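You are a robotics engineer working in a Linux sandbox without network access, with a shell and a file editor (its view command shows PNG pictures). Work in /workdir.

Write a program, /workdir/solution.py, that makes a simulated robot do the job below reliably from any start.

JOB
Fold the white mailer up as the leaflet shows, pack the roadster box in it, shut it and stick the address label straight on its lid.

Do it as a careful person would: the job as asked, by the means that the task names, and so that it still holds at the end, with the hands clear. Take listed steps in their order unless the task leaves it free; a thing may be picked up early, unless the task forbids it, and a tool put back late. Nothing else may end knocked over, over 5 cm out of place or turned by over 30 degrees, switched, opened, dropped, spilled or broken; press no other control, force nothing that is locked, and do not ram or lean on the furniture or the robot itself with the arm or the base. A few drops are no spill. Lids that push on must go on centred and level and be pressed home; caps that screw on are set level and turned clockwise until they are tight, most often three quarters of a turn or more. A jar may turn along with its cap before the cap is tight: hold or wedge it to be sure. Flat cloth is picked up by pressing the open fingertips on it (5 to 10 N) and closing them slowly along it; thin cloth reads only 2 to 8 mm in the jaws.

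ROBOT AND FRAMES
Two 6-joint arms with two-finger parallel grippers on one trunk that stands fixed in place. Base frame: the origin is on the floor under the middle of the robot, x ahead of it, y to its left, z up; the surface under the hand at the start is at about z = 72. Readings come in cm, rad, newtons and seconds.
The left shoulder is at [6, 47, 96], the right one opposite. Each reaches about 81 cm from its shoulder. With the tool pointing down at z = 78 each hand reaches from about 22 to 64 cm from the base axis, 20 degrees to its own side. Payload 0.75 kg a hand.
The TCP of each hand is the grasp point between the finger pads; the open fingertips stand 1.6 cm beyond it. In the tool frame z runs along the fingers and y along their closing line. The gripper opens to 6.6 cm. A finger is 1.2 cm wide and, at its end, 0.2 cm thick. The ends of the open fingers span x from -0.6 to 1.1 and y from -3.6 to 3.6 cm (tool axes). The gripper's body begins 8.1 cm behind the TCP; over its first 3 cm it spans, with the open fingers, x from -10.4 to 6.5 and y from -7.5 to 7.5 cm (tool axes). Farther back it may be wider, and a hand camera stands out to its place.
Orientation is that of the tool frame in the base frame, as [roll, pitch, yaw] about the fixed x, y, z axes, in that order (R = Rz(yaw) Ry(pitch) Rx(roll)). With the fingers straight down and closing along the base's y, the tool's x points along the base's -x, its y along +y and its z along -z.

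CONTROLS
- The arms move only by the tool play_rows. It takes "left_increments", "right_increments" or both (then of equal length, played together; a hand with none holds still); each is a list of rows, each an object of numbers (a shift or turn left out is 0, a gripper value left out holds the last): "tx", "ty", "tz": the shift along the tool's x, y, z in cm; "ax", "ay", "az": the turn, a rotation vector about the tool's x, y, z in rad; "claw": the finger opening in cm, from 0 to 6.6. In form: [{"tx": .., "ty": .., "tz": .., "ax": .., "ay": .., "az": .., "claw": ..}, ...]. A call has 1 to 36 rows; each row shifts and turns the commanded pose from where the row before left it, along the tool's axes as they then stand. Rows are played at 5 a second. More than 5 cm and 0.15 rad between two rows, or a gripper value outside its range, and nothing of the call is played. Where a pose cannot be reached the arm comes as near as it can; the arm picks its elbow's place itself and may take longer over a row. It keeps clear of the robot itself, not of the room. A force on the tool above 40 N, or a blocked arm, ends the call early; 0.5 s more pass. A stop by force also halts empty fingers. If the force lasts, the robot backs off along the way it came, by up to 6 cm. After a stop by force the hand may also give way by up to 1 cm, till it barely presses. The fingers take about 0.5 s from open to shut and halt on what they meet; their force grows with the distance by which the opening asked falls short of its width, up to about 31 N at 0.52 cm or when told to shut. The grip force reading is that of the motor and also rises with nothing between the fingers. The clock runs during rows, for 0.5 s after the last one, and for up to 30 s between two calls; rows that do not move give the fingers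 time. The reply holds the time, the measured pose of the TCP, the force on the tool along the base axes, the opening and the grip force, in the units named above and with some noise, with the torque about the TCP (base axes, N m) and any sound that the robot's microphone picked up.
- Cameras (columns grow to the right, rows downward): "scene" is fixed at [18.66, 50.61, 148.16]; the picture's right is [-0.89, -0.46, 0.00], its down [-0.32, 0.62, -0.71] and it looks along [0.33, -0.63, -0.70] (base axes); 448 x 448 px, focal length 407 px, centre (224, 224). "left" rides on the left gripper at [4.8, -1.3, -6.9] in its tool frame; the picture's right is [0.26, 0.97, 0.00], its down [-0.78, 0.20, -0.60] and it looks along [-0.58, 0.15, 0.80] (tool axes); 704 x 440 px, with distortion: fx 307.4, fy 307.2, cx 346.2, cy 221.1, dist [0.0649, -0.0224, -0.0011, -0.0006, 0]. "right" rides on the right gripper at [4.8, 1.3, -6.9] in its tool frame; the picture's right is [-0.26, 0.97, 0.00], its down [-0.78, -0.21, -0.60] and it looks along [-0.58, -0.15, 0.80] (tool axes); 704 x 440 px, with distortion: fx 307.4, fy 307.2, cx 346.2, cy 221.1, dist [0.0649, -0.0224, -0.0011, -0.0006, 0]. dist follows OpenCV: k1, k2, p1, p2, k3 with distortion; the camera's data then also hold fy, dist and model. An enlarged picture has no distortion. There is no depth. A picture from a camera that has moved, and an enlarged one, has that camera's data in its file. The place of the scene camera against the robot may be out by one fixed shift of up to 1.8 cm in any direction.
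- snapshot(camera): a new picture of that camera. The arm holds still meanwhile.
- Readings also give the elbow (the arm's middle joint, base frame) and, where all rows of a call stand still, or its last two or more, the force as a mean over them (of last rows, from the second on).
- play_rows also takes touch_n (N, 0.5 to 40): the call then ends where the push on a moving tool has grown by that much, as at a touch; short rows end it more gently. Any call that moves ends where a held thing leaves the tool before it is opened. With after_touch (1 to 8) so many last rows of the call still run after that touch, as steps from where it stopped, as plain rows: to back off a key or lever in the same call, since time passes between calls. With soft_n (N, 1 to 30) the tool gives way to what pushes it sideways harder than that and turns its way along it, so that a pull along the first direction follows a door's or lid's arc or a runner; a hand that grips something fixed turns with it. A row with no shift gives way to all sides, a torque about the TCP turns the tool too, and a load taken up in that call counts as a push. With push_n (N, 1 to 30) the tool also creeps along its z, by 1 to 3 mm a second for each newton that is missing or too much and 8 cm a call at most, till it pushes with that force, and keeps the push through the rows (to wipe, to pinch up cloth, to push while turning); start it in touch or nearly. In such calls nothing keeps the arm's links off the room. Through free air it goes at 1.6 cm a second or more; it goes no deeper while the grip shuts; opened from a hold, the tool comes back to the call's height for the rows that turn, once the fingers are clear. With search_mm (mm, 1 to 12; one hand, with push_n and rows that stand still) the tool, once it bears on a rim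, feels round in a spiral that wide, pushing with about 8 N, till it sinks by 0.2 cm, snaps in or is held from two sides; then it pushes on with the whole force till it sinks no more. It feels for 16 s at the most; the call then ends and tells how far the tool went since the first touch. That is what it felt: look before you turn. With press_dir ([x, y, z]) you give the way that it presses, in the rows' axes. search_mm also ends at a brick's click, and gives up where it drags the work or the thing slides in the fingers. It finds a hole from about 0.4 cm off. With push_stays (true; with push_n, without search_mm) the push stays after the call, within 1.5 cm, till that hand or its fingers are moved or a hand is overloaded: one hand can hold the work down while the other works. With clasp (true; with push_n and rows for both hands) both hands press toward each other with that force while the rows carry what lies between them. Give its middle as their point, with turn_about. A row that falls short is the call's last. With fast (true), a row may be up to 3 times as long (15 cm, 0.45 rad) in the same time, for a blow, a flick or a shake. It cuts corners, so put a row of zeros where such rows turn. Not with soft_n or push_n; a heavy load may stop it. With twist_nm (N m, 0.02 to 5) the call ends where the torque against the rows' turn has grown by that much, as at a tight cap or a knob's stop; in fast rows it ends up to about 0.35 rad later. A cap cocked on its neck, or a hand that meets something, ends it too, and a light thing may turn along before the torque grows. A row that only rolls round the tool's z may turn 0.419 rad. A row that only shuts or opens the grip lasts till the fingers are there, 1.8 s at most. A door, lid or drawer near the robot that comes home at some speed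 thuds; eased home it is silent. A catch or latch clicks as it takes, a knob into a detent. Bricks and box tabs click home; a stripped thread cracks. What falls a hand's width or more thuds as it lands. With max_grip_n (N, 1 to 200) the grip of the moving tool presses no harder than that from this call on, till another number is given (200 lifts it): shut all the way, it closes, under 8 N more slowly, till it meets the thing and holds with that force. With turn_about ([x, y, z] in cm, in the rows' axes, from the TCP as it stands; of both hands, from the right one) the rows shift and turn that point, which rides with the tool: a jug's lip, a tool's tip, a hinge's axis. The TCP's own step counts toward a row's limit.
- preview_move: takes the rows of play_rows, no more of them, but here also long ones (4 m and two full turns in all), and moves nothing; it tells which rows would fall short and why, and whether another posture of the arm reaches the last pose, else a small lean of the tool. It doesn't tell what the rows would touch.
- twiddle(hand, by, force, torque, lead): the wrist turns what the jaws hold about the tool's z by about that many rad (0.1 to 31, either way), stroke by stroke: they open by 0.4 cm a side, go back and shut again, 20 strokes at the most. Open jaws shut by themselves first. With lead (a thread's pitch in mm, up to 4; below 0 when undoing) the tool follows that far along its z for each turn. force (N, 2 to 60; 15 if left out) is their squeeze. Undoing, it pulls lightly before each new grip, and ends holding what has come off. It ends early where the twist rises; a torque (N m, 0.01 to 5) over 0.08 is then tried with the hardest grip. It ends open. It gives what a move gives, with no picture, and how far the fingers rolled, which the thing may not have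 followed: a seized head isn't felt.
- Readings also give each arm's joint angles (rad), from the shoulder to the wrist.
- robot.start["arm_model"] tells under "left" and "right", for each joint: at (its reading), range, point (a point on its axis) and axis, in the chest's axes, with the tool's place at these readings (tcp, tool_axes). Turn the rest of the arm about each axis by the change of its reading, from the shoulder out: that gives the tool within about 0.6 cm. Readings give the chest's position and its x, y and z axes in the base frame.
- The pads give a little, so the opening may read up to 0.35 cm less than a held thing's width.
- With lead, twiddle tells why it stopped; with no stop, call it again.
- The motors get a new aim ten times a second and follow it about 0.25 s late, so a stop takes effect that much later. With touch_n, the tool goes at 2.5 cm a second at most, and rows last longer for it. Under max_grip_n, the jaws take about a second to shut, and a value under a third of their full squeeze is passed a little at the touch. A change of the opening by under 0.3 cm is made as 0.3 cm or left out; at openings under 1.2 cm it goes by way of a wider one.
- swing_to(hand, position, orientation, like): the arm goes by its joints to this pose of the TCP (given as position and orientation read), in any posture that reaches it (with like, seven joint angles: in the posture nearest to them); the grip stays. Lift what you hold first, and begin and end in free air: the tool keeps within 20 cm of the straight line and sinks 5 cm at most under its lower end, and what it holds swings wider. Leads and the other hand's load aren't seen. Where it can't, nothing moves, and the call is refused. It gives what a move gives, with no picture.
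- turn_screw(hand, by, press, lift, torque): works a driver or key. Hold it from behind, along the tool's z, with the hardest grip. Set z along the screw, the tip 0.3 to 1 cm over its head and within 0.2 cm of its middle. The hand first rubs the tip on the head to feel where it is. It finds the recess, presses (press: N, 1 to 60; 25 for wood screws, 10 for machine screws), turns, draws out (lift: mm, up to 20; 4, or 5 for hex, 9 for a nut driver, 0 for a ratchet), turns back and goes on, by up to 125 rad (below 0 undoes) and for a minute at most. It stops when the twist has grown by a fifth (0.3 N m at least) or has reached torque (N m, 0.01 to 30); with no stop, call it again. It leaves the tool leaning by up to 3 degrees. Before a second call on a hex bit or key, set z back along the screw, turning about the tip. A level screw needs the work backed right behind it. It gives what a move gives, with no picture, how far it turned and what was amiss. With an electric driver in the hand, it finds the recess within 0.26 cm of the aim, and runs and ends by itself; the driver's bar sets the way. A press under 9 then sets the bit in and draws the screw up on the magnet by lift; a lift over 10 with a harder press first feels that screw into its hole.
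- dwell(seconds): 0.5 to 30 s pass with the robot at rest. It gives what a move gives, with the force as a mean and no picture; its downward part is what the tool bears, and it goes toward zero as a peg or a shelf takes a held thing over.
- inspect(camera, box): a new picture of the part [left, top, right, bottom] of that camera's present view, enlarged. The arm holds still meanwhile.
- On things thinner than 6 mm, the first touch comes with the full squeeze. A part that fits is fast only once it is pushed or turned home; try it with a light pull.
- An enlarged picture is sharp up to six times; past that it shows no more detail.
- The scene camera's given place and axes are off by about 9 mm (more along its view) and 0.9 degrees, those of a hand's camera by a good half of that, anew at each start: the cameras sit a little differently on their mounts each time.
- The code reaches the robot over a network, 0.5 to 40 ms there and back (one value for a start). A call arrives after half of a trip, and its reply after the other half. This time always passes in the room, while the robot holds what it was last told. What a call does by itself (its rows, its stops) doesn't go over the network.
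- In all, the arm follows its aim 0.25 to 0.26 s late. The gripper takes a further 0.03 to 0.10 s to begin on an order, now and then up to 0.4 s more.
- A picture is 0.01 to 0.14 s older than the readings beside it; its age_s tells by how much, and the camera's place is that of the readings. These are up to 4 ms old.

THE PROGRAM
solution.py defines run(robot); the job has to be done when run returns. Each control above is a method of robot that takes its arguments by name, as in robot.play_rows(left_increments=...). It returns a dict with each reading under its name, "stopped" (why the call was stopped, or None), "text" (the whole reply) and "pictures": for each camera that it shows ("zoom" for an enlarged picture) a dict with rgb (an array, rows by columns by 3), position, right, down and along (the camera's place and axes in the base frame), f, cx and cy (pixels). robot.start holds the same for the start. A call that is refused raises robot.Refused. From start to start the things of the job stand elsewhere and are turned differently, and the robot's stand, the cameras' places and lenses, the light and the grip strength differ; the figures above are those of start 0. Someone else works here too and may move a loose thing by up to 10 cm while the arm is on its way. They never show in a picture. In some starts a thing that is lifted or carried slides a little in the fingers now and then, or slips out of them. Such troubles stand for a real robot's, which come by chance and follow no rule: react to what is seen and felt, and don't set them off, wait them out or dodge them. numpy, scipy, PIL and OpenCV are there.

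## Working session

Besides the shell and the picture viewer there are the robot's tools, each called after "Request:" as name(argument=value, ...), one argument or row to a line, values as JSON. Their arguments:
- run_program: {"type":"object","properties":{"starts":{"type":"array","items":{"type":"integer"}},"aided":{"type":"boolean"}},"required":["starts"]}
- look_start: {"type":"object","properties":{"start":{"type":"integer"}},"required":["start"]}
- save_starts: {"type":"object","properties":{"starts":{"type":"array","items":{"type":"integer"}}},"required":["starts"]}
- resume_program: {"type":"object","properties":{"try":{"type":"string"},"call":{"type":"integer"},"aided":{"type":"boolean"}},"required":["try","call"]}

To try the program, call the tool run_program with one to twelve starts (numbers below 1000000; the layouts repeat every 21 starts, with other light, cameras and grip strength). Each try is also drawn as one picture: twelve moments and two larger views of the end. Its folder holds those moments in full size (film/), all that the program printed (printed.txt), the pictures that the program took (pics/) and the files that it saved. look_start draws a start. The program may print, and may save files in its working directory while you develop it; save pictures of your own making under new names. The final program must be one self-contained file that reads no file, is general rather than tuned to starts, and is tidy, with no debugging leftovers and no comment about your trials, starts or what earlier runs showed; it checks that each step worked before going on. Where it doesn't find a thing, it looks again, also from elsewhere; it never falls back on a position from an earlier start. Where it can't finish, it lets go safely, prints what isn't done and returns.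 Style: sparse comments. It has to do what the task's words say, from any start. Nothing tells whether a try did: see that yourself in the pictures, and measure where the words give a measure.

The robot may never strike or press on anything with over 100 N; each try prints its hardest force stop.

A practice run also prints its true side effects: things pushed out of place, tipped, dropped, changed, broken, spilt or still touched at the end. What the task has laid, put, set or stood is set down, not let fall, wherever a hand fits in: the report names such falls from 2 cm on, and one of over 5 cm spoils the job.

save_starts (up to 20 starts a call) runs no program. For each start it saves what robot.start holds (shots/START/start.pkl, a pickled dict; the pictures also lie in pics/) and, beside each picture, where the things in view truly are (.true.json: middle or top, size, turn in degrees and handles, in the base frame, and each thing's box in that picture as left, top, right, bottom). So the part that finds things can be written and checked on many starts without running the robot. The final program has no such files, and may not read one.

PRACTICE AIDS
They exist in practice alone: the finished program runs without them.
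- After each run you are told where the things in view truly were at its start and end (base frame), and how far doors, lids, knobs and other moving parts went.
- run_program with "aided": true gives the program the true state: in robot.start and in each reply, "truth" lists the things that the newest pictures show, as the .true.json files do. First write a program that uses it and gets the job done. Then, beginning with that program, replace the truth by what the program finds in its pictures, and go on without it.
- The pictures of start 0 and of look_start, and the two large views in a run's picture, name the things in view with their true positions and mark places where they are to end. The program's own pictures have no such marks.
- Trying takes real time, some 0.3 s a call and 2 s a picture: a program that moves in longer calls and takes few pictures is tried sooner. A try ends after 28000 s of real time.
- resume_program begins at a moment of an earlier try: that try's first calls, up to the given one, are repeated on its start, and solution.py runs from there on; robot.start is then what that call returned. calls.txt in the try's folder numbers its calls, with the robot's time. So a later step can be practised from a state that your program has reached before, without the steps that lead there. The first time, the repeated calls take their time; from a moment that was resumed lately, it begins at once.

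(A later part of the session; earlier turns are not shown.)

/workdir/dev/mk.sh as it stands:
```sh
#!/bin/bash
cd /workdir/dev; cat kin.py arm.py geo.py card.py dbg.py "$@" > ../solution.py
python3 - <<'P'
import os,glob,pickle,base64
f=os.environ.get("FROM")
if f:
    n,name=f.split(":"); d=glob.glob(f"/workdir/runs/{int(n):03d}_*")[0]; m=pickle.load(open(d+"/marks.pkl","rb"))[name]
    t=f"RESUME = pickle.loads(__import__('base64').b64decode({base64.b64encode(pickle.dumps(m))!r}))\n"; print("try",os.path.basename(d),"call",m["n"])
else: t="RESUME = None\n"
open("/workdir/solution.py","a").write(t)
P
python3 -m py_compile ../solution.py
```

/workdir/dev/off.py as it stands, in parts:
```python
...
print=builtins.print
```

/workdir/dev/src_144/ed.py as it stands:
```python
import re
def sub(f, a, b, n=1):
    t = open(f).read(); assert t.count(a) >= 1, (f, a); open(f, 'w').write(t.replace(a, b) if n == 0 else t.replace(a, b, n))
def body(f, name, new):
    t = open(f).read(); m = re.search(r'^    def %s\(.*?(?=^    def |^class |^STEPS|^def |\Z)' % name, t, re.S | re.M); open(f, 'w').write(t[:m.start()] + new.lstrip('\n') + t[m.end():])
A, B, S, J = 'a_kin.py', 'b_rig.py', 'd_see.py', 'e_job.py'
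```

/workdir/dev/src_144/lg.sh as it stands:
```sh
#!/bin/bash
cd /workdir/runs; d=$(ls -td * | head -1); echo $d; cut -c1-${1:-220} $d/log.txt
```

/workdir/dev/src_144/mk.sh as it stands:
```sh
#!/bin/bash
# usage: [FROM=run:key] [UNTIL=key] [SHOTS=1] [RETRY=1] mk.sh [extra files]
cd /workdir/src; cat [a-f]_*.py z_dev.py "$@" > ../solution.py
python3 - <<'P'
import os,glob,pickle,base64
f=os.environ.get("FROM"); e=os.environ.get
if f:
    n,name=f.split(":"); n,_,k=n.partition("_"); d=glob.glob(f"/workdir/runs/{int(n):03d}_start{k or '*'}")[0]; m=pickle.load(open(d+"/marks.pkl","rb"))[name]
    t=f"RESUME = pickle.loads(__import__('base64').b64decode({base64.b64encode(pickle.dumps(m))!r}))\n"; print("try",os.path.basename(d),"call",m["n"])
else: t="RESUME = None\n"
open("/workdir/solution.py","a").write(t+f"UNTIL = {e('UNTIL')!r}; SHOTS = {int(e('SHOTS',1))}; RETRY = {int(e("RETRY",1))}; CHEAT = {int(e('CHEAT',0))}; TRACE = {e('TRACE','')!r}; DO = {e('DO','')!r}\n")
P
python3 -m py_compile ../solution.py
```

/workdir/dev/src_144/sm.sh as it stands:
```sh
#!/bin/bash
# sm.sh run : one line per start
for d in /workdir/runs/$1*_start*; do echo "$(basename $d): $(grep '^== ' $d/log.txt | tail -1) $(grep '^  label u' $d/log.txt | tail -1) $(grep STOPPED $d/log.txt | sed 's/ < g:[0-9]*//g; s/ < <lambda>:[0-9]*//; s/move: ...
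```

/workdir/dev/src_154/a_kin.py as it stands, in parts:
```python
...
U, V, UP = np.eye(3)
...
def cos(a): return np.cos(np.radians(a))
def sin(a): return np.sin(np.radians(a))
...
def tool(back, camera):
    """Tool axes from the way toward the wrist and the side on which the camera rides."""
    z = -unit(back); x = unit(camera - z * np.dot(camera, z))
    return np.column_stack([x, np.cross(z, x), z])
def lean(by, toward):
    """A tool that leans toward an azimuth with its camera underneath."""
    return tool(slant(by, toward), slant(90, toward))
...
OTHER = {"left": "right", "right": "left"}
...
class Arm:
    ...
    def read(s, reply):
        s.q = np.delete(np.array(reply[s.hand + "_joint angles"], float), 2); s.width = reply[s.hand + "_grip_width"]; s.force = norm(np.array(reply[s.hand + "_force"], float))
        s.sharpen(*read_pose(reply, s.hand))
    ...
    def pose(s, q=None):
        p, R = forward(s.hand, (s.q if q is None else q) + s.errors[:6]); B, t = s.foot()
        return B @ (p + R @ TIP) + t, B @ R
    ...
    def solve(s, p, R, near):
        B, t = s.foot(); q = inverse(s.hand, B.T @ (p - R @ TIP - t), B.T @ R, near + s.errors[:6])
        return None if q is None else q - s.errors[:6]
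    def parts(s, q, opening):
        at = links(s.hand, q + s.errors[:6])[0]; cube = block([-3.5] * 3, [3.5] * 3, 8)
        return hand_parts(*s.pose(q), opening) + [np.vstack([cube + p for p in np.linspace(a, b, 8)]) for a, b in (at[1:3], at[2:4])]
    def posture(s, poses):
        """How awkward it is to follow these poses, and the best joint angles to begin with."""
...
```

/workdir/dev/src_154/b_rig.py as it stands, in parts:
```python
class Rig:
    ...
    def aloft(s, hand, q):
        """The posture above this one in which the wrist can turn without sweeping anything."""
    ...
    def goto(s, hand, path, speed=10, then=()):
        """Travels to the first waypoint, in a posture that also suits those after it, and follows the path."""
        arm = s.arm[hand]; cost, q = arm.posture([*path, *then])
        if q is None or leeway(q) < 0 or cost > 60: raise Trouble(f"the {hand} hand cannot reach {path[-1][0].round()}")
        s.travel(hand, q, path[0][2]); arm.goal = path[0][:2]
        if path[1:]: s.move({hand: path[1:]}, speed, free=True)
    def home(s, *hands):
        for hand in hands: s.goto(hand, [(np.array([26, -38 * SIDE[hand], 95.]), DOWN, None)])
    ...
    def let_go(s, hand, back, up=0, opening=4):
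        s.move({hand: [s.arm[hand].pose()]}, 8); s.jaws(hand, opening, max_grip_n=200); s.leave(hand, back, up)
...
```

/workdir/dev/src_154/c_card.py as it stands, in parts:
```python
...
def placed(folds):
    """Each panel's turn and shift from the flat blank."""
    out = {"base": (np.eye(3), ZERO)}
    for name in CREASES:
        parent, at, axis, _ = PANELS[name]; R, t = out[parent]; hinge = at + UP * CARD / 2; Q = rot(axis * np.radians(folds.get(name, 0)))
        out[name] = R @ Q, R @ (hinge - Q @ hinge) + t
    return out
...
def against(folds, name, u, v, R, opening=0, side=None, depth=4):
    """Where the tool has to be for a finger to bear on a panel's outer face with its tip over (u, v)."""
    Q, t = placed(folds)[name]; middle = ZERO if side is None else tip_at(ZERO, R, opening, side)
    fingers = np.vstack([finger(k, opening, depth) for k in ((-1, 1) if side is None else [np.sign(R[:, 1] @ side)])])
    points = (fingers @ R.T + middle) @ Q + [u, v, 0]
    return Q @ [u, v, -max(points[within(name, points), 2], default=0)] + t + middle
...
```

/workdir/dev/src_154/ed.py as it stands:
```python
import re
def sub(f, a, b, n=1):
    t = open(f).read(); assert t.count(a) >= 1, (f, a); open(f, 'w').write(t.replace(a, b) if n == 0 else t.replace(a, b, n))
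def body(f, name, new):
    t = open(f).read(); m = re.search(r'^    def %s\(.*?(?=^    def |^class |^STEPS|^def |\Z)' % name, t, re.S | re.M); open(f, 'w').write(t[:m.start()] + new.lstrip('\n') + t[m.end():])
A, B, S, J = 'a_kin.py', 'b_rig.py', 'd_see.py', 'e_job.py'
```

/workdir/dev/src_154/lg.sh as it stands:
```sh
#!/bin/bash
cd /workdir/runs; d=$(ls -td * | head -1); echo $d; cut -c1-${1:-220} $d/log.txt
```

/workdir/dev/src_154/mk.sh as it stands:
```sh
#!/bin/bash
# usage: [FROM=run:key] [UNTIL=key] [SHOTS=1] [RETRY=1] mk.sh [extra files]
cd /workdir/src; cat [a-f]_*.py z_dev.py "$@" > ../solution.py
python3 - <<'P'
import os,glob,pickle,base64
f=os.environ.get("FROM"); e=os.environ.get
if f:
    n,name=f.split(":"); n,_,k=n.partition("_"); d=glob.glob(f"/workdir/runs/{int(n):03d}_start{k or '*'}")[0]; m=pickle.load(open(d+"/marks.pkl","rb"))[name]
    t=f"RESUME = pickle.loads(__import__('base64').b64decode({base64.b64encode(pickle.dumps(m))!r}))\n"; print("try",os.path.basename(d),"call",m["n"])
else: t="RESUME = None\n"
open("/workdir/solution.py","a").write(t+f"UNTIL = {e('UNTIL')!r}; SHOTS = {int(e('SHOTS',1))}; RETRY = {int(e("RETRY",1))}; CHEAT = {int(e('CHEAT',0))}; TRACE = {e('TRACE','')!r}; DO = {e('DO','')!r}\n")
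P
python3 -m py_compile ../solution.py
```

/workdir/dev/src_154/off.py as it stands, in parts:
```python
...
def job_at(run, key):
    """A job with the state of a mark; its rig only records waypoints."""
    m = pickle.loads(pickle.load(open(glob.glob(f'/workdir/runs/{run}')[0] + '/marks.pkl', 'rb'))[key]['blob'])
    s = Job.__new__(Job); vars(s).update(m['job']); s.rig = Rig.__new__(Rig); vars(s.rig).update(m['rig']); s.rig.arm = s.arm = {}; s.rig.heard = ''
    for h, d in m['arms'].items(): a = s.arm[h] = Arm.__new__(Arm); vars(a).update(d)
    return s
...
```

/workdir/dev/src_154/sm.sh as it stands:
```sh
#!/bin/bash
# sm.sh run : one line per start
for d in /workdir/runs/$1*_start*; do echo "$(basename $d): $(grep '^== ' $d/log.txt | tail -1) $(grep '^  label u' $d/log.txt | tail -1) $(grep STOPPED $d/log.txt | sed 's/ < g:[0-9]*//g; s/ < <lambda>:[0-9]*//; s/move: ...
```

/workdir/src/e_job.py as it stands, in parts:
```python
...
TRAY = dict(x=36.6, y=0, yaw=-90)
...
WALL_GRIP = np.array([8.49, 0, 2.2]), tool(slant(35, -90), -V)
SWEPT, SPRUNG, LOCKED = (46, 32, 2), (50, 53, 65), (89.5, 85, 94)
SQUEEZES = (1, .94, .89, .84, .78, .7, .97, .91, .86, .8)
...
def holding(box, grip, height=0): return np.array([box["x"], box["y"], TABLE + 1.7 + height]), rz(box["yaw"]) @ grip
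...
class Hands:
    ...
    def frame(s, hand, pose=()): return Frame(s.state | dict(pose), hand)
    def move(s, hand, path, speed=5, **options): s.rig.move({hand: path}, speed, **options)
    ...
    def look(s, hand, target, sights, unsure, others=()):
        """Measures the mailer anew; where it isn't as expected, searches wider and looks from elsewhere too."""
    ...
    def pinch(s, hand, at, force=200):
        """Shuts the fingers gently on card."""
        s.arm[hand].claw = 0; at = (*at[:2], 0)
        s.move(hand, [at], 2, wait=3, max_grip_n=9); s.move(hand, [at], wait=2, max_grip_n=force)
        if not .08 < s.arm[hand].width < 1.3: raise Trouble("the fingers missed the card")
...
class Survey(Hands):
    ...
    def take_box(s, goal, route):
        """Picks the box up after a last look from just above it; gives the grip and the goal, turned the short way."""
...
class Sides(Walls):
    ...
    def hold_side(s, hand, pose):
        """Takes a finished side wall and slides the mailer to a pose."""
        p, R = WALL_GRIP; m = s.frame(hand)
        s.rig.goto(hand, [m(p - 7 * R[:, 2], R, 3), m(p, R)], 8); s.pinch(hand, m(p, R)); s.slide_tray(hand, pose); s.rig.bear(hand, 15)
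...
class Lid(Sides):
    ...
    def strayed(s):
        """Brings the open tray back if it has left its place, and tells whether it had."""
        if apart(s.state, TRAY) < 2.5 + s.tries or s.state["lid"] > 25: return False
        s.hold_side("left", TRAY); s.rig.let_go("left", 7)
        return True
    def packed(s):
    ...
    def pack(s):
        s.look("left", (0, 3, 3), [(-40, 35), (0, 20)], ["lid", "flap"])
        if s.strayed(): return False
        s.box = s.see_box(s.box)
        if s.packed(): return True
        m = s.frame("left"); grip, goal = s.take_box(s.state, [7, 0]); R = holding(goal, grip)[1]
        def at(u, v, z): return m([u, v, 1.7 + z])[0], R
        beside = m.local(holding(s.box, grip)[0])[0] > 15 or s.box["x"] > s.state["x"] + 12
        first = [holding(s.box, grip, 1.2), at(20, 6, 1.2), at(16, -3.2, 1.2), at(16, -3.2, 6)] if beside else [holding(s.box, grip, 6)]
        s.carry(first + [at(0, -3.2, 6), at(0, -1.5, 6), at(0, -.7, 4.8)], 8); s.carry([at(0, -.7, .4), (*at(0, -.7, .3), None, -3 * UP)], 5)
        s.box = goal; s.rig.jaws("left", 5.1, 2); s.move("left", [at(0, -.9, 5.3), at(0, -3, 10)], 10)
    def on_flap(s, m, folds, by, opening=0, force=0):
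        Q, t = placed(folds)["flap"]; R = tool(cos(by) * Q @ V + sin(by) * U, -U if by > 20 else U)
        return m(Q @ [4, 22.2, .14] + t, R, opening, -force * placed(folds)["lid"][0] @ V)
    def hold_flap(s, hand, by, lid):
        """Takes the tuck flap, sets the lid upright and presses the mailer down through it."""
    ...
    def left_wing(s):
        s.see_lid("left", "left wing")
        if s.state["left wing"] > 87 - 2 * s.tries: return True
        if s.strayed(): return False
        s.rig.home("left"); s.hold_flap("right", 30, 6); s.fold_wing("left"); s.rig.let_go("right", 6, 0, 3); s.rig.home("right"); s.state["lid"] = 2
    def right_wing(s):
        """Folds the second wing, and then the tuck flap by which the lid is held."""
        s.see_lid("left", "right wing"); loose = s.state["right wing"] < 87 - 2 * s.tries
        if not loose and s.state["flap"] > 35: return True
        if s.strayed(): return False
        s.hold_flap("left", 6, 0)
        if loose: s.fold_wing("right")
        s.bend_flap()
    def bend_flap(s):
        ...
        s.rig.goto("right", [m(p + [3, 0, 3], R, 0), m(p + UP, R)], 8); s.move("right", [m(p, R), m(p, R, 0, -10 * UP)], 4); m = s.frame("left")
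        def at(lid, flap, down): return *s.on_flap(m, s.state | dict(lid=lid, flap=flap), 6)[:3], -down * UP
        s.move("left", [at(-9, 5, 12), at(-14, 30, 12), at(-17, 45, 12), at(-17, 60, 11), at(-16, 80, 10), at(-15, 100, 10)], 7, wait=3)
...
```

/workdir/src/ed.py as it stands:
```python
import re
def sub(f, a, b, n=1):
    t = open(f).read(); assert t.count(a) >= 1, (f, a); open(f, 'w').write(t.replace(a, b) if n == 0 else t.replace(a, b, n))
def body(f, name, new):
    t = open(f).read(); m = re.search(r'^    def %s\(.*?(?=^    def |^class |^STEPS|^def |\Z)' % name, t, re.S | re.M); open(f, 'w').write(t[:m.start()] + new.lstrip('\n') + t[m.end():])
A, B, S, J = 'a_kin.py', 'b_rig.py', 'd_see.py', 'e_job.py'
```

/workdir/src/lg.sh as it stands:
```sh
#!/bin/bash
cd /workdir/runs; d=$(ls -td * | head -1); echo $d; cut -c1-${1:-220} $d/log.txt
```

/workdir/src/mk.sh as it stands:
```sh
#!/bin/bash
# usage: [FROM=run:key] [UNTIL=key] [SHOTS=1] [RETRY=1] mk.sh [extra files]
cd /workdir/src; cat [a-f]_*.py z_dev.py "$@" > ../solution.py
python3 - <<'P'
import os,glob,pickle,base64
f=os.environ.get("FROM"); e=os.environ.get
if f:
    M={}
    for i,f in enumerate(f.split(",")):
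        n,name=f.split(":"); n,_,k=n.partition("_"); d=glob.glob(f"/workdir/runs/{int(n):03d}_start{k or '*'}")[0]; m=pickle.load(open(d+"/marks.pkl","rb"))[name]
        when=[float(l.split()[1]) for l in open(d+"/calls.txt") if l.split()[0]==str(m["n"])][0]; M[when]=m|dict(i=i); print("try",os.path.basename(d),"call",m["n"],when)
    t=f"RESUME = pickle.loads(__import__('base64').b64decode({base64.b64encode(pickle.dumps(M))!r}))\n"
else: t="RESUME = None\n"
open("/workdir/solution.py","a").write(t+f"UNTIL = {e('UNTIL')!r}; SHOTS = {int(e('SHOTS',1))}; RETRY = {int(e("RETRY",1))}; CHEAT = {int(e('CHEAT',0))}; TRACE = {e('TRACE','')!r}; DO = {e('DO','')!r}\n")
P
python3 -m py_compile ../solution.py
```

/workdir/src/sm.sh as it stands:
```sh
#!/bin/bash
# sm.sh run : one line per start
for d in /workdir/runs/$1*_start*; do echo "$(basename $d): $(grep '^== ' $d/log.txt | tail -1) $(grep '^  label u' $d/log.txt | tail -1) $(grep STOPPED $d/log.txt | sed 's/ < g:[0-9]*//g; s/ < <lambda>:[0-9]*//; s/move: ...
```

```bash
cd /workdir/runs; for d in $(ls -td * | head -2); do echo $d; ls -ld --time-style=full-iso $d/log.txt; cut -c1-200 $d/log.txt; done
```

```text
156_start24
-rw-r--r-- 1 agent agent 3089 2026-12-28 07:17:54.924844280 +0000 156_start24/log.txt
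     633 fold_wing r [9.2 8. 11.2] e[0.1 0.1 -0.1] w5.0 x=36.4 yaw=-90 F=90 B=90 lid=11 LFE=89 LBE=89 LW=91 LO=89 LT=86 LI=93 RFE=89 RBE=89 RW=4 RO=90 RT=80 RI=99 
     634 fold_wing r [9.4 6.2 10.8] e[-0.1 -0.1 -0.1] w5.0 | l [4. 3.1 16.6] e[0.4 0.3 -0.3] w0.2 yaw=-91 lid=9 flap=3 RW=11 
     635 fold_wing r [9.2 5.3 10.8] e[-0.1 -0.4 -0.1] w5.0 | l [4. 3.2 16.6] e[0.5 0.5 -0.2] w0.2 y=0.2 RW=32 
     636 fold_wing r [8.5 4.3 10.8] e[-0.3 -0.3 0.2] w5.0 | l [4.1 3.2 16.6] e[0.6 0.5 -0.2] w0.2 lid=8 RW=60 
     637 fold_wing r [7.6 3.9 10.8] e[-0.4 -0.2 0.3] w5.0 | l [4.1 3.1 16.6] e[0.6 0.3 -0.3] w0.2 lid=9 RW=84 
     638 fold_wing r [6.7 3.8 10.8] e[-0.3 0. 0.3] w5.0 | l [4. 2.9 16.6] e[0.5 0.2 -0.3] w0.2 flap=2 RW=107 
     639 fold_wing r [5.7 3.8 11.2] e[-0.4 0.5 0.6] w3.8 | l [3.9 2.6 16.5] e[0.4 -0.1 -0.3] w0.2 y=-0.0 lid=11 flap=-0 RW=141 
     640 fold_wing r [5.3 3.5 11.1] e[-0.2 0.6 0.5] w2.7 | l [3.8 2.6 16.5] e[0.3 -0.2 -0.4] w0.2 yaw=-90 RW=148 
     641 fold_wing r [4.8 3.7 10.9] e[0. 0.4 0.1] w1.2 | l [3.9 2.9 16.5] e[0.4 0.1 -0.3] w0.2 flap=1 RW=165 
     642 fold_wing r [13.1 4.6 14. ] e[-0. -0. 0.1] w5.0 | l [3.9 2.8 16.5] e[0.4 0.1 -0.3] w0.2 RW=91 
  [643] fold_wing right: 
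     648 bend_flap r [7. -2.5 6.3] e[0. 0. -0.] w0.0  
     649 bend_flap r [7. -2.5 5.4] e[-0. 0. 0.1] w0.0  
     650 bend_flap l [3.8 5.3 15. ] e[-0.2 -0.3 0.1] w0.2 B=89 lid=-9 flap=96 RT=84 RI=95 
     651 bend_flap l [3.8 4. 16.1] e[-0.2 -0.5 -0.1] w0.2 lid=-0 flap=55 
     655 bend_flap r [10.9 -2.5 9.3] e[-0.1 -0. 0. ] w0.0 flap=49 RT=87 RI=92 
== right_wing @658 sim 940 real 55 cpu 1
  fit 664 r2.4 0.39 x=36.3+0.07 y=-0.1-0.16 yaw=-90-1.0 lid=-0-3 LT=86+11 RT=87-9 RI=92+5 | lid=-4 flap=50 RW=89
== shut @664 sim 946 real 65 cpu 5
  fit 670 r2.4 0.37 x=36.3+0.11 y=-0.1-0.14 yaw=-90-1.2 LT=86+11 RO=89+3 RT=87-9 RI=92+6 | lid=-2 flap=49
     681 tuck l [-2. 4.9 18. ] e[-0. 0. -0.1] w4.1 | r [4.4 5.6 2.8] e[-0.1 -0. -0. ] w0.0 x=36.1 yaw=-92 
     682 tuck l [-2.1 2.6 17. ] e[-0.1 0.1 0.3] w4.1 | r [4.4 5.6 2.8] e[-0.1 -0. 0. ] w0.0 B=90 lid=11 flap=50 
     683 tuck l [-2. 0.1 14.7] e[-0. 0. 0.2] w4.1 | r [4.4 5.6 2.9] e[-0.1 -0. 0.1] w0.0 lid=23 flap=72 
     684 tuck l [-2. -1.1 12.4] e[-0. 0.1 0.5] w3.8 | r [4.4 5.6 2.9] e[-0.1 -0. 0.1] w0.0 x=36.5 lid=35 flap=90 
     685 tuck l [-2.1 -2.1 9.7] e[-0.1 -0.3 -0.3] w3.6 | r [4.5 5.6 2.9] e[-0. -0. 0.1] w0.0 y=-0.2 lid=50 flap=111 
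     686 tuck l [-2. -2.2 8. ] e[-0. -0.2 -0.4] w3.6 | r [4.5 5.6 2.9] e[-0. -0.1 0.1] w0.0 lid=58 flap=121 
     687 tuck l [-2. -2. 7.] e[0. 0.3 -0.1] w3.6 | r [4.5 5.5 2.9] e[0. -0.2 0.1] w0.0 B=91 lid=63 flap=128 
     688 tuck l [-2. -2. 6.2] e[0. 0.4 0.2] w3.8 | r [4.5 5.5 2.9] e[0. -0.2 0.1] w0.0 lid=68 flap=130 
     689 tuck l [-2. -2.1 5.4] e[0. 0.3 0.3] w4.2 | r [4.6 5.5 2.8] e[0.1 -0.2 0. ] w0.0 yaw=-93 lid=76 flap=126 
  fit 703 r2.4 0.41 x=35.6+0.09 y=0.2-0.02 yaw=-93-1.0 LT=86+11 RO=89+3 RT=87-8 RI=92+6 | lid=91 flap=87
== to_desk @703 sim 998 real 124 cpu 9
  label u 35.22 v 17.77 z 7.50 yaw 26 lid 91 flap 88
== end @704 sim 998 real 125 cpu 9
155_start27
-rw-r--r-- 1 agent agent 1409 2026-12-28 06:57:29.816899298 +0000 155_start27/log.txt
     582 fold_wing l [9.2 7.9 11.3] e[0. -0. 0.] w5.0 x=36.2 y=-0.7 yaw=-89 F=89 B=91 lid=9 flap=2 LFE=89 LBE=90 LO=89 LT=85 LI=94 RFE=89 RBE=90 RW=1 RO=90 RT=80 RI=99 
     583 fold_wing l [9.4 6. 10.9] e[-0.1 -0.3 -0.1] w5.0 | r [4.4 3. 16.3] e[0.8 0.2 -0.5] w0.2 x=36.0 y=-0.9 yaw=-88 lid=7 flap=3 LW=4 
     584 fold_wing l [9. 5.2 10.9] e[-0.2 -0.5 0. ] w5.0 | r [4.4 3.1 16.4] e[0.8 0.3 -0.5] w0.2 x=35.7 y=-1.2 yaw=-86 lid=5 flap=5 LW=12 
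     585 fold_wing l [8.7 4.6 10.8] e[-0.1 0. 0.2] w5.0 | r [4.5 3.2 16.4] e[0.9 0.4 -0.5] w0.3 yaw=-85 LW=29 
     586 fold_wing l [8. 4.5 10.9] e[0. 0.4 0.4] w4.9 | r [4.5 3.2 16.3] e[0.9 0.4 -0.5] w0.3 LW=49 
     587 fold_wing l [7.4 5.2 11. ] e[0.5 1.3 0.5] w4.9 | r [4.5 2.7 16.2] e[0.9 -0.1 -0.6] w0.2 lid=8 flap=3 LW=27 
     588 fold_wing l [6.4 4.6 11.1] e[0.5 1.6 0.6] w3.7 | r [4.1 2.2 16.1] e[0.5 -0.6 -0.7] w0.2 x=35.5 y=-1.0 yaw=-84 lid=10 flap=-0 LW=22 
     589 fold_wing l [6. 3.8 11.1] e[0.3 1.5 0.5] w2.5 | r [4.1 2. 16. ] e[0.5 -0.8 -0.8] w0.3 lid=12 flap=-2 
     590 fold_wing l [5.4 3.4 11. ] e[0.5 0.9 0.2] w1.1 | r [4.1 2.2 16. ] e[0.5 -0.7 -0.8] w0.3  
     591 fold_wing l [13.2 3.8 14.1] e[-0.1 0. 0.1] w5.0 | r [4.2 2.3 15.8] e[0.6 -0.5 -1. ] w0.2 x=36.6 y=-0.6 yaw=-86 lid=17 flap=-6 tilt[nan 0.3 0. ] 
  [592] fold_wing left:  tilt[nan 0.3 0. ]
  label u 40.61 v 1.57 z 7.50 yaw -9 lid 17 flap -6
== end @593 sim 877 real 34 cpu 1
```

```bash
cd /workdir/src; ./sm.sh 154 | cut -c1-200; grep -B8 -A6 "TROUBLE.*limit" ../runs/154_start31/log.txt | cut -c1-200; grep -B6 -A4 "TROUBLE" ../runs/154_start35/log.txt | cut -c1-200
```

```text
154_start22: == end @810 sim 1175 real 1736 cpu 106   label u 2.09 v 0.34 z 4.90 yaw 0 lid 92 flap 88 
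154_start24: == right_wing @583 sim 846 real 1398 cpu 85  STOPPED  SystemError('gave up')
    TROUBLE 682 look < hold_flap < right_wing Trouble('the mailer is not seen as it should be')
    TROUBLE 727 look < hold_flap < right_wing Trouble('the mailer is not seen as it should be')
    TROUBLE 774 look < hold_flap < right_wing Trouble('the mailer is not seen as it should be')
    TROUBLE 821 look < hold_flap < right_wing Trouble('the mailer is not seen as it should be')
154_start25: == end @811 sim 1164 real 1722 cpu 108   label u 1.80 v 0.16 z 4.90 yaw 0 lid 91 flap 88 
154_start27: == left_wing @552 sim 828 real 1307 cpu 74  STOPPED  SystemError('gave up')
    TROUBLE 814 look < see_lid < left_wing Trouble('the mailer is not seen as it should be')
154_start29: == end @706 sim 1017 real 1580 cpu 102   label u 2.39 v 0.64 z 4.90 yaw 0 lid 92 flap 88 
154_start31: == end @895 sim 1240 real 1810 cpu 111   label u 2.23 v 0.48 z 4.90 yaw 1 lid 91 flap 88 
    TROUBLE 22 take_box < clear_box Trouble('the roadster box is not held')
    TROUBLE 275 lever_wall < back_wall Trouble('stopped in row 7 (right hand): the force on the tool passed its limit at 40 N (the readings are from after the stop)
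154_start33: == end @804 sim 1141 real 1720 cpu 110   label u 2.50 v 0.60 z 4.90 yaw 0 lid 91 flap 88 
154_start34: == end @797 sim 1134 real 1760 cpu 107   label u 2.08 v 0.51 z 4.90 yaw 0 lid 91 flap 88 
154_start35: == end @853 sim 1218 real 1754 cpu 103   label u 2.09 v 0.34 z 4.90 yaw 0 lid 91 flap 88 
    TROUBLE 249 pinch < lever_wall < back_wall Trouble('the fingers missed the card')
154_start36: == end @733 sim 1086 real 1638 cpu 109   label u 2.00 v 0.40 z 4.90 yaw 0 lid 91 flap 88 
154_start37: == pack @447 sim 687 real 1104 cpu 64  STOPPED  SystemError('gave up')
    TROUBLE 477 goto < hold_side < strayed < pack Trouble('the left hand did not get there')
    TROUBLE 505 goto < hold_side < strayed < pack Trouble('the left hand did not get there')
    TROUBLE 532 lead < goto < hold_side < strayed < pack Trouble('the left hand cannot reach [39. -8. 74.]')
    TROUBLE 559 lead < goto < hold_side < strayed < pack Trouble('the left hand cannot reach [39. -8. 74.]')
154_start38: == end @745 sim 1095 real 1755 cpu 104   label u 2.21 v 0.36 z 4.90 yaw -1 lid 91 flap 88 
  [233] lever_wall -1: y=-2.1 F=89 LFE=3 RFE=-20
  fit 242 r2.4 0.19 x=35.4-0.37 y=-2.3+0.58 yaw=-87-1.0 LFE=3-4 LO=0+3 | F=89
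  fit 242 r12 0.19 x=35.4-0.39 y=-2.3+0.59 yaw=-87-1.0 LFE=3-4 LO=0+3 | F=89
  fit 246 r2.4 0.33 x=35.4+0.07 y=-2.3+0.05 yaw=-87-0.9 | F=88
== back_wall @246 sim 334 real 482 cpu 27
  fit 250 r2.4 0.57 x=35.4+0.05 y=-2.3+0.03 yaw=-87-1.0 | F=89 B=-0 lid=0
  [270] pry_ear 1: x=35.3 y=-2.5
  ! 275 stopped in row 7 (right hand): the force on the tool passed its limit at 40 N (the readings are from after the stop)
TROUBLE 275 lever_wall < back_wall Trouble('stopped in row 7 (right hand): the force on the tool passed its limit at 40 N (the readings are from after the stop); the commanded pose is n
     l tip [10.4   7.96  2.47] err [-1.57  0.56 -0.56] w 4.0
     r tip [0.66 1.55 0.67] err [0.64 0.3  0.03] w 6.58
  [276] trouble: x=35.6 y=-2.9 yaw=-89 LBE=1
  fit 301 r2.4 0.55 x=35.5+0.16 y=-3.0+0.09 yaw=-89-1.3 | F=88 B=-0 lid=0
  [320] pry_ear 1: x=35.4 y=-3.2 LBE=24
  [328] pinch left: LBE=42
  [201] pinch left: LFE=43
  [209] lever_wall -1: y=-1.9 F=88 LFE=4 RFE=-20
  fit 218 r2.4 0.52 x=34.8-0.09 y=-2.2+0.05 yaw=-91+0.4 LFE=4-3 | F=88
== back_wall @218 sim 309 real 443 cpu 20
  fit 222 r2.4 0.56 x=34.8-0.08 y=-2.2-0.04 yaw=-91+0.3 LFE=4-3 | F=89 B=-0 lid=0
  [242] pry_ear 1: x=34.7 y=-2.3
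TROUBLE 249 pinch < lever_wall < back_wall Trouble('the fingers missed the card')
     l tip [9.53 7.92 0.83] err [ 0.19 -0.04 -0.16] w 0.08
     r tip [0.33 1.51 0.73] err [0.32 0.07 0.  ] w 6.55
  [250] trouble: 
  fit 275 r2.4 0.54 x=34.7-0.11 y=-2.4-0.09 yaw=-91+0.4 | F=90 B=-1 lid=0
```

```bash
cd /workdir/src; python3 - <<'P'
exec(open('ed.py').read())
body(J,'on_flap','''    def on_flap(s, hand, m, folds, opening=0, force=0):
        u, by, camera = FLAP_GRIPS[hand]; Q, t = placed(folds)["flap"]; R = tool(cos(by) * Q @ V + sin(by) * U, camera * U)
        return m(Q @ [u, 22.2, .14] + t, R, opening, -force * placed(folds)["lid"][0] @ V)
''')
body(J,'hold_flap','''    def hold_flap(s, hand, lid, bends, leaning):
        """Takes the tuck flap, sets the lid upright and presses the mailer down through it."""
        m = s.frame(hand); upright = s.state | dict(lid=lid, flap=0); p = s.on_flap(hand, m, s.state)[0]
        then = [s.on_flap(hand, m, upright | dict(lid=lid - .12 * a, flap=a)) for a in bends]; R = then[0][1]
        s.rig.goto(hand, [(p - 5 * R[:, 2], R, 4), (p, R)], 8, then=then); s.pinch(hand, (p, R))
        s.move(hand, [(p, R, 0, -12 * UP), s.on_flap(hand, m, upright, 0, 14)], 4); s.state = upright
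        s.look(OTHER[hand], (2, 5, 8), [(-10, 60), (-50, 45)], ["lid", "flap"])
        since = s.arm[hand].pose(); s.state.update(lid=leaning, flap=0); s.move(hand, [s.on_flap(hand, s.frame(hand), s.state, 0, 18)], 4)
        s.state["y"] += s.arm[hand].pose()[0][1] - since[0][1]; s.state["lid"] = leaning - 2
''')
sub(J,'s.hold_flap("right", 30, 6)','s.hold_flap("right", 4, [0], 7)')
sub(J,'s.hold_flap("left", 6, 0)','s.hold_flap("left", 0, range(0, 101, 20), 10)')
sub(J,'*s.on_flap(m, s.state | dict(lid=lid, flap=flap), 6)[:3]','*s.on_flap("left", m, s.state | dict(lid=lid, flap=flap))[:3]')
sub(J,'SWEPT, SPRUNG, LOCKED =','FLAP_GRIPS = {"left": (4, 6, 1), "right": (-1, 30, -1)}\nSWEPT, SPRUNG, LOCKED =')
sub(J,'''        s.hold_side("left", TRAY); s.rig.let_go("left", 7)
        return True''','''        hand = "right" if s.state["y"] < TRAY["y"] - 4 else "left"; s.rig.home(OTHER[hand])
        s.hold_side(hand, TRAY); s.rig.let_go(hand, 7); s.rig.home(hand)
        return True''')
sub(J,'at(16, -3.2, 1.2), at(16, -3.2, 6)] if beside else [holding(s.box, grip, 6)]','at(17, -3.2, 1.2), at(17, -3.2, 7.5)] if beside else [holding(s.box, grip, 7.5)]')
sub(J,'[at(0, -3.2, 6), at(0, -1.5, 6), at(0, -.7, 4.8)]','[at(0, -3.2, 7.5), at(0, -1.2, 7), at(0, -.7, 4.8)]')
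sub(J,'s.take_box(s.state, [7, 0])','s.take_box(s.state, [7.5, 0])')
P
python3 - <<'P'
exec(open('/workdir/src/off.py').read())
s=job_at('154_start27','fold_wing_left'); L,Rr=s.arm['left'],s.arm['right']
for u in (4,0,-1,-2,-3):
  FLAP_GRIPS['right']=(u,30,-1)
  P_,R_,*_=s.on_flap('right',s.frame('right'),s.state|dict(lid=7,flap=0)); c,q=Rr.posture([(P_,R_)]); own=np.vstack(Rr.parts(q,0)); m=s.frame('left'); out=[]; ql=None
  def at(e, force=6, opening=5, r=3, out=0):
    R = lean(55, np.interp(e, [0, 90], [22, 8])); folds = s.state | {"right wing": e}
    return m(against(folds, "right wing", 7.71 + r, 16.2, R, opening, -V) - out * R[:, 2], R, opening)
  path=[at(-18,0,5,2.9,5),at(10),at(60),at(100),at(135,3,2.7),at(162,0,1.1)]; c2,ql=L.posture(path); up=L.aloft('x',ql) if 0 else None
  for P2,R2,w,_ in path:
    ql=L.solve(P2,R2,ql); out.append(float(cdist(own,np.vstack(L.parts(ql,w))).min().round(1)))
  print(u,round(c,1),q,out)
P
```

```text
4 1.1 [0.8  0.42 1.63 0.43 0.66 2.01] [17.6, 14.2, 13.3, 11.7, 10.0, 9.3]
0 1.1 [0.86 0.51 1.48 0.37 0.69 2.13] [13.9, 10.5, 9.4, 7.8, 6.1, 5.4]
-1 1.1 [0.88 0.53 1.44 0.35 0.71 2.16] [13.0, 9.5, 8.5, 6.8, 5.1, 4.4]
-2 1.1 [0.89 0.55 1.4  0.34 0.72 2.19] [12.1, 8.6, 7.5, 5.9, 4.2, 3.4]
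-3 1.0 [0.9  0.58 1.35 0.32 0.73 2.21] [11.1, 7.7, 6.5, 4.9, 3.2, 2.4]
```

```bash
cd /workdir/src; FROM=154_27:fold_wing_left TRACE=fold_wing,bend_flap,tuck UNTIL=to_desk DO='s.rig.let_go("right",6,0,3); s.rig.home("right"); THEN="left_wing"' ./mk.sh
```

```text
try 154_start27 call 577 860.8
```

Request:
resume_program(
  try="154_start27",
  call=577,
  aided=true,
)

```text
start 27: the program ran to its end; ended at 1084 s after 188 calls; force stops 0; side effects: none; picture: runs/157_start27/film.png
truly, at the start (base frame, cm): white mailer middle [32.4, -4.1, 72.1], turned -51.0 degrees; roadster box middle [53.0, 19.2, 73.7], turned 128.0 degrees; white mailer inside top [32.7, -3.8, 72.3], turned -51.0 degrees; address label middle [40.6, -40.8, 79.5], turned -95.0 degrees; white mailer lid middle [44.1, 5.6, 72.1], turned to -0.0 degrees (shut 90.0, open 0.0); white mailer left lid wing middle [38.2, 12.9, 72.1], turned to 0.0 degrees (shut 90.0, open 0.0); white mailer back wall middle [38.3, 0.8, 72.1], turned to -0.0 degrees (shut 90.0, open 0.0); white mailer tuck flap middle [49.6, 10.1, 72.1], turned to 0.0 degrees (shut 90.0, open 0.0); white mailer left back ear middle [31.4, 9.0, 72.1], turned to 0.0 degrees (shut 90.0, open 0.0); white mailer right lid wing middle [50.2, -1.6, 72.1], turned to 0.0 degrees (shut 90.0, open 0.0); white mailer left outer wall middle [25.3, 4.6, 72.1], turned to -0.0 degrees (shut 90.0, open 0.0); white mailer right back ear middle [45.0, -7.6, 72.1], turned to 0.0 degrees (shut 90.0, open 0.0); white mailer left wall top middle [23.5, 6.7, 72.1], turned to 0.0 degrees (shut 90.0, open 0.0); white mailer left inner wall middle [21.8, 8.8, 72.1], turned to 0.0 degrees (shut 90.0, open 0.0); white mailer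 right front ear middle [33.4, -17.1, 72.1], turned to -0.0 degrees (shut 90.0, open 0.0); white mailer right inner wall middle [43.0, -16.9, 72.1], turned to 0.0 degrees (shut 90.0, open 0.0)
truly, at the end (base frame, cm): white mailer middle [34.9, 1.0, 72.1], turned -91.0 degrees; roadster box middle [34.4, 1.3, 74.0], turned 89.0 degrees; white mailer inside top [35.3, 1.0, 72.3], turned -91.0 degrees; address label middle [40.6, -40.8, 79.5], turned -95.0 degrees; white mailer left wall top middle [35.1, 9.6, 77.0], turned to 85.0 degrees (shut 90.0, open 0.0); white mailer lid middle [34.9, 1.0, 76.7], turned to 91.0 degrees (shut 90.0, open 0.0); white mailer left lid wing middle [35.1, 8.8, 75.0], turned to 88.7 degrees (shut 90.0, open 0.0); white mailer left inner wall middle [35.1, 9.2, 74.7], turned to 94.1 degrees (shut 90.0, open 0.0); white mailer left outer wall middle [35.1, 9.9, 74.6], turned to 89.4 degrees (shut 90.0, open 0.0); white mailer back wall middle [40.1, 0.9, 74.6], turned to 91.5 degrees (shut 90.0, open 0.0); white mailer front wall middle [29.6, 1.2, 74.5], turned to 89.0 degrees (shut 90.0, open 0.0); white mailer tuck flap middle [29.9, 1.1, 74.4], turned to 88.4 degrees (shut 90.0, open 0.0); white mailer right wall top middle [34.7, -7.5, 77.0], turned to 87.3 degrees (shut 90.0, open 0.0); white mailer right lid wing middle [34.7, -6.7, 75.0], turned to 88.6 degrees (shut 90.0, open 0.0); white mailer right inner wall middle [34.7, -7.1, 74.6], turned to 91.9 degrees (shut 90.0, open 0.0); white mailer right outer wall middle [34.7, -7.8, 74.6], turned to 89.4 degrees (shut 90.0, open 0.0)
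truly, parts that move: white mailer lid turns from 90 (shut) to 0 (open) degrees: -0 at the start, -12.2 to 91.1 on the way, 91 at the end; white mailer left lid wing turns from 90 (shut) to 0 (open) degrees: 0 at the start, 0 to 166.1 on the way, 88.7 at the end; white mailer back wall turns from 90 (shut) to 0 (open) degrees: -0 at the start, -0 to 91.6 on the way, 91.5 at the end; white mailer tuck flap turns from 90 (shut) to 0 (open) degrees: 0 at the start, 0 to 127.4 on the way, 88.4 at the end; white mailer left back ear turns from 90 (shut) to 0 (open) degrees: 0 at the start, 0 to 89.4 on the way, 89.4 at the end; white mailer right lid wing turns from 90 (shut) to 0 (open) degrees: 0 at the start, 0 to 164.3 on the way, 88.6 at the end; white mailer left outer wall turns from 90 (shut) to 0 (open) degrees: -0 at the start, -0 to 89.5 on the way, 89.4 at the end; white mailer right back ear turns from 90 (shut) to 0 (open) degrees: 0 at the start, 0 to 89.5 on the way, 89.5 at the end
```

```bash
cd /workdir/src; ./lg.sh 180
```

```text
157_start27
== left_wing @583 sim 868 real 7 cpu 0
  fit 588 r2.4 0.41 x=36.0+0.07 y=-0.7-0.10 yaw=-89-0.9 LT=85+12 RT=80-4 | lid=-1 flap=7 LW=-0
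  [598] pinch right: x=36.0 y=-0.7 yaw=-89 F=89 B=91 lid=-2 flap=6 LFE=89 LBE=89 LO=89 LT=85 LI=94 RFE=89 RBE=90 RW=1 RO=90 RT=80 RI=99
  fit 607 r2.4 0.36 x=35.9+0.04 y=-1.2-0.04 yaw=-89-0.6 LT=85+12 RT=80-4 | lid=3 flap=4
  [609] hold_flap right 4: y=-1.7 lid=6 flap=3
     614 fold_wing l [9.1 8.4 11.3] e[0. 0.1 0.1] w5.0  
     615 fold_wing l [9.4 6.6 10.9] e[-0.1 -0.1 -0.1] w4.9 | r [-1. 3.6 17. ] e[0.5 0.2 0.1] w0.2 y=-1.9 lid=5 LW=9 
     616 fold_wing l [9.2 5.7 11. ] e[-0.1 -0.2 0. ] w5.0 | r [-0.8 3.8 17.1] e[0.7 0.4 0.1] w0.2 x=35.7 y=-2.2 yaw=-87 lid=2 flap=6 LW=24 
     617 fold_wing l [8.4 4.8 11.1] e[-0.4 -0.1 0.3] w5.0 | r [-0.8 3.8 17.1] e[0.6 0.4 0.1] w0.2 LW=55 
     618 fold_wing l [7.6 4.4 10.9] e[-0.3 -0.1 0.2] w5.0 | r [-0.8 3.6 17.1] e[0.7 0.2 0.1] w0.2 lid=4 LW=79 
     619 fold_wing l [6.6 4.2 11.1] e[-0.3 0. 0.4] w5.0 | r [-0.8 3.4 17. ] e[0.7 0. 0.1] w0.2 flap=4 LW=106 
     620 fold_wing l [5.8 3.9 11.2] e[-0.2 0.4 0.5] w3.9 | r [-0.9 3.3 17. ] e[0.6 -0.1 0.1] w0.2 lid=5 LW=133 
     621 fold_wing l [5.3 3.7 11.3] e[-0.1 0.3 0.5] w2.7 | r [-0.9 3.3 17. ] e[0.6 -0.1 0. ] w0.2 LW=147 
     622 fold_wing l [4.6 3.8 10.8] e[-0. -0. -0.1] w1.1 | r [-0.9 3.5 17. ] e[0.6 0.1 0. ] w0.2 LW=166 
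     623 fold_wing l [13. 5.2 14.2] e[0. 0.1 -0. ] w5.0 | r [-0.9 3.5 17. ] e[0.6 0.1 0. ] w0.2 LW=89 
  [624] fold_wing left: 
  fit 638 r2.4 0.40 x=35.6+0.13 y=-2.2-0.13 yaw=-88-0.7 LT=85+12 RT=80-3 | lid=-1 flap=4 LW=90
== right_wing @638 sim 929 real 84 cpu 8
  fit 642 r2.4 0.40 x=35.6+0.03 y=-2.2-0.18 yaw=-88-0.6 LT=85+12 | lid=-1 flap=4 RW=1
  [652] pinch left: y=-2.5 yaw=-88 lid=-1
  [656] hold_side left: x=36.4 y=-0.3 yaw=-89
  fit 670 r2.4 0.39 x=36.4+0.07 y=-0.2-0.17 yaw=-89-1.1 LT=85+12 | lid=-1 flap=3 RW=0
  [677] pinch left: flap=2
  fit 687 r2.4 0.37 x=36.3+0.09 y=-0.2-0.04 yaw=-89-0.7 LT=85+12 | lid=-0 flap=2
  [689] hold_flap left 0: y=0.2 lid=8
     694 fold_wing r [9.3 8.1 11.2] e[0.1 -0. -0. ] w5.0  
     695 fold_wing r [9.4 6.4 10.9] e[-0.1 -0.2 -0.1] w5.0 | l [4. 3.4 16.5] e[0.4 0.4 -0.3] w0.2 x=36.0 y=0.6 yaw=-90 lid=6 flap=5 RW=6 
     696 fold_wing r [9. 5.6 10.9] e[-0.2 -0.3 0.1] w5.0 | l [4.1 3.6 16.6] e[0.6 0.6 -0.3] w0.2 x=35.6 y=0.9 yaw=-93 lid=3 flap=7 RW=13 
     697 fold_wing r [8.6 4.9 10.9] e[-0.1 0.1 0.3] w4.9 | l [4.1 3.6 16.6] e[0.6 0.6 -0.3] w0.3 yaw=-94 RW=34 
     698 fold_wing r [7.9 4.6 10.9] e[-0.1 0.3 0.4] w5.0 | l [4.2 3.5 16.6] e[0.6 0.6 -0.3] w0.3 RW=64 
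     699 fold_wing r [6.8 4.3 10.8] e[-0.1 0.1 0.3] w5.0 | l [4.2 3.4 16.5] e[0.6 0.4 -0.3] w0.3 RW=111 
     700 fold_wing r [5.6 4. 11. ] e[-0.4 0.3 0.5] w3.9 | l [4. 3. 16.5] e[0.4 -0. -0.4] w0.2 x=35.9 y=0.5 yaw=-90 lid=7 flap=3 RW=144 
     701 fold_wing r [5.4 3.5 10.9] e[-0.1 0.3 0.3] w2.7 | l [3.8 2.8 16.4] e[0.3 -0.2 -0.5] w0.2 x=36.1 y=0.3 yaw=-89 lid=9 RW=148 
     702 fold_wing r [4.8 3.5 10.7] e[0. 0.1 -0.1] w1.2 | l [4. 2.9 16.4] e[0.4 -0.1 -0.5] w0.2 flap=2 RW=164 
     703 fold_wing r [13.1 4.8 14.1] e[-0.1 0. 0.1] w5.0 | l [4. 2.9 16.4] e[0.4 -0.1 -0.5] w0.2 RW=88 
  [704] fold_wing right: 
     709 bend_flap r [7. -2.6 6.3] e[0. -0.1 -0. ] w0.0  
     710 bend_flap r [7. -2.5 5.4] e[-0. -0. 0.1] w0.0 RT=83 RI=96 
     711 bend_flap l [3.9 5.6 14.9] e[-0.1 -0.2 -0.1] w0.2 B=89 lid=-12 flap=98 RT=87 RI=92 
     712 bend_flap l [3.9 4.4 15.9] e[-0.1 -0.4 -0.3] w0.2 lid=-4 flap=58 
     716 bend_flap r [10.9 -2.4 9.4] e[-0.1 0.1 0.1] w0.0 flap=50 RT=88 
  fit 725 r2.4 0.36 x=36.0+0.06 y=0.3-0.17 yaw=-89-0.6 flap=50+3 LT=85+11 RT=88-10 RI=92+5 | lid=-5 flap=53 RW=90
== shut @725 sim 1032 real 203 cpu 17
  fit 731 r2.4 0.38 x=36.0+0.11 y=0.3-0.14 yaw=-89-0.7 LBE=89-3 LT=85+11 RT=88-10 RI=92+5 | lid=-5 flap=50
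     742 tuck l [-2. 5.9 18.4] e[0. 0.2 0.1] w4.1 | r [4.4 5.6 2.9] e[-0.1 -0. 0.1] w0.0 x=35.7 yaw=-91 
     743 tuck l [-2.1 3.3 17.1] e[-0.1 0.1 0. ] w4.1 | r [4.4 5.6 3. ] e[-0.1 -0. 0.2] w0.0 lid=7 flap=54 
     744 tuck l [-2. 0.4 14.7] e[-0. 0.1 0.1] w4.1 | r [4.4 5.6 3. ] e[-0.1 -0. 0.2] w0.0 B=90 lid=21 flap=73 
     745 tuck l [-2. -1. 12.3] e[-0. 0.1 0.3] w3.8 | r [4.4 5.6 3. ] e[-0.1 -0. 0.2] w0.0 x=36.1 yaw=-90 lid=34 flap=91 
     746 tuck l [-2. -1.9 9.7] e[0. -0.3 -0.4] w3.6 | r [4.4 5.6 3.1] e[-0.1 -0. 0.3] w0.0 lid=48 flap=111 
     747 tuck l [-2. -1.8 8.4] e[-0. 0. -0.1] w3.6 | r [4.4 5.6 3. ] e[-0.1 -0.1 0.2] w0.0 lid=51 flap=119 
     748 tuck l [-2. -1.9 7.4] e[-0. 0.4 0.2] w3.7 | r [4.4 5.5 3.1] e[-0.1 -0.1 0.3] w0.0 yaw=-91 B=92 lid=58 flap=125 
     749 tuck l [-1.9 -2. 6.1] e[0.1 0.4 0. ] w3.9 | r [4.5 5.4 2.9] e[0. -0.2 0.1] w0.0 lid=67 flap=127 
     750 tuck l [-1.9 -2.2 5.2] e[0.1 0.1 -0. ] w4.4 | r [4.6 5.4 2.8] e[0.1 -0.2 -0. ] w0.0 lid=76 flap=121 
  fit 764 r2.4 0.42 x=35.3+0.13 y=0.8+0.05 yaw=-91-1.1 LBE=89-3 LT=85+11 RT=87-9 RI=92+5 | lid=89 flap=86
== to_desk @764 sim 1082 real 259 cpu 21
  label u 41.69 v 6.43 z 7.50 yaw -4 lid 91 flap 88
== end @765 sim 1082 real 260 cpu 21
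```

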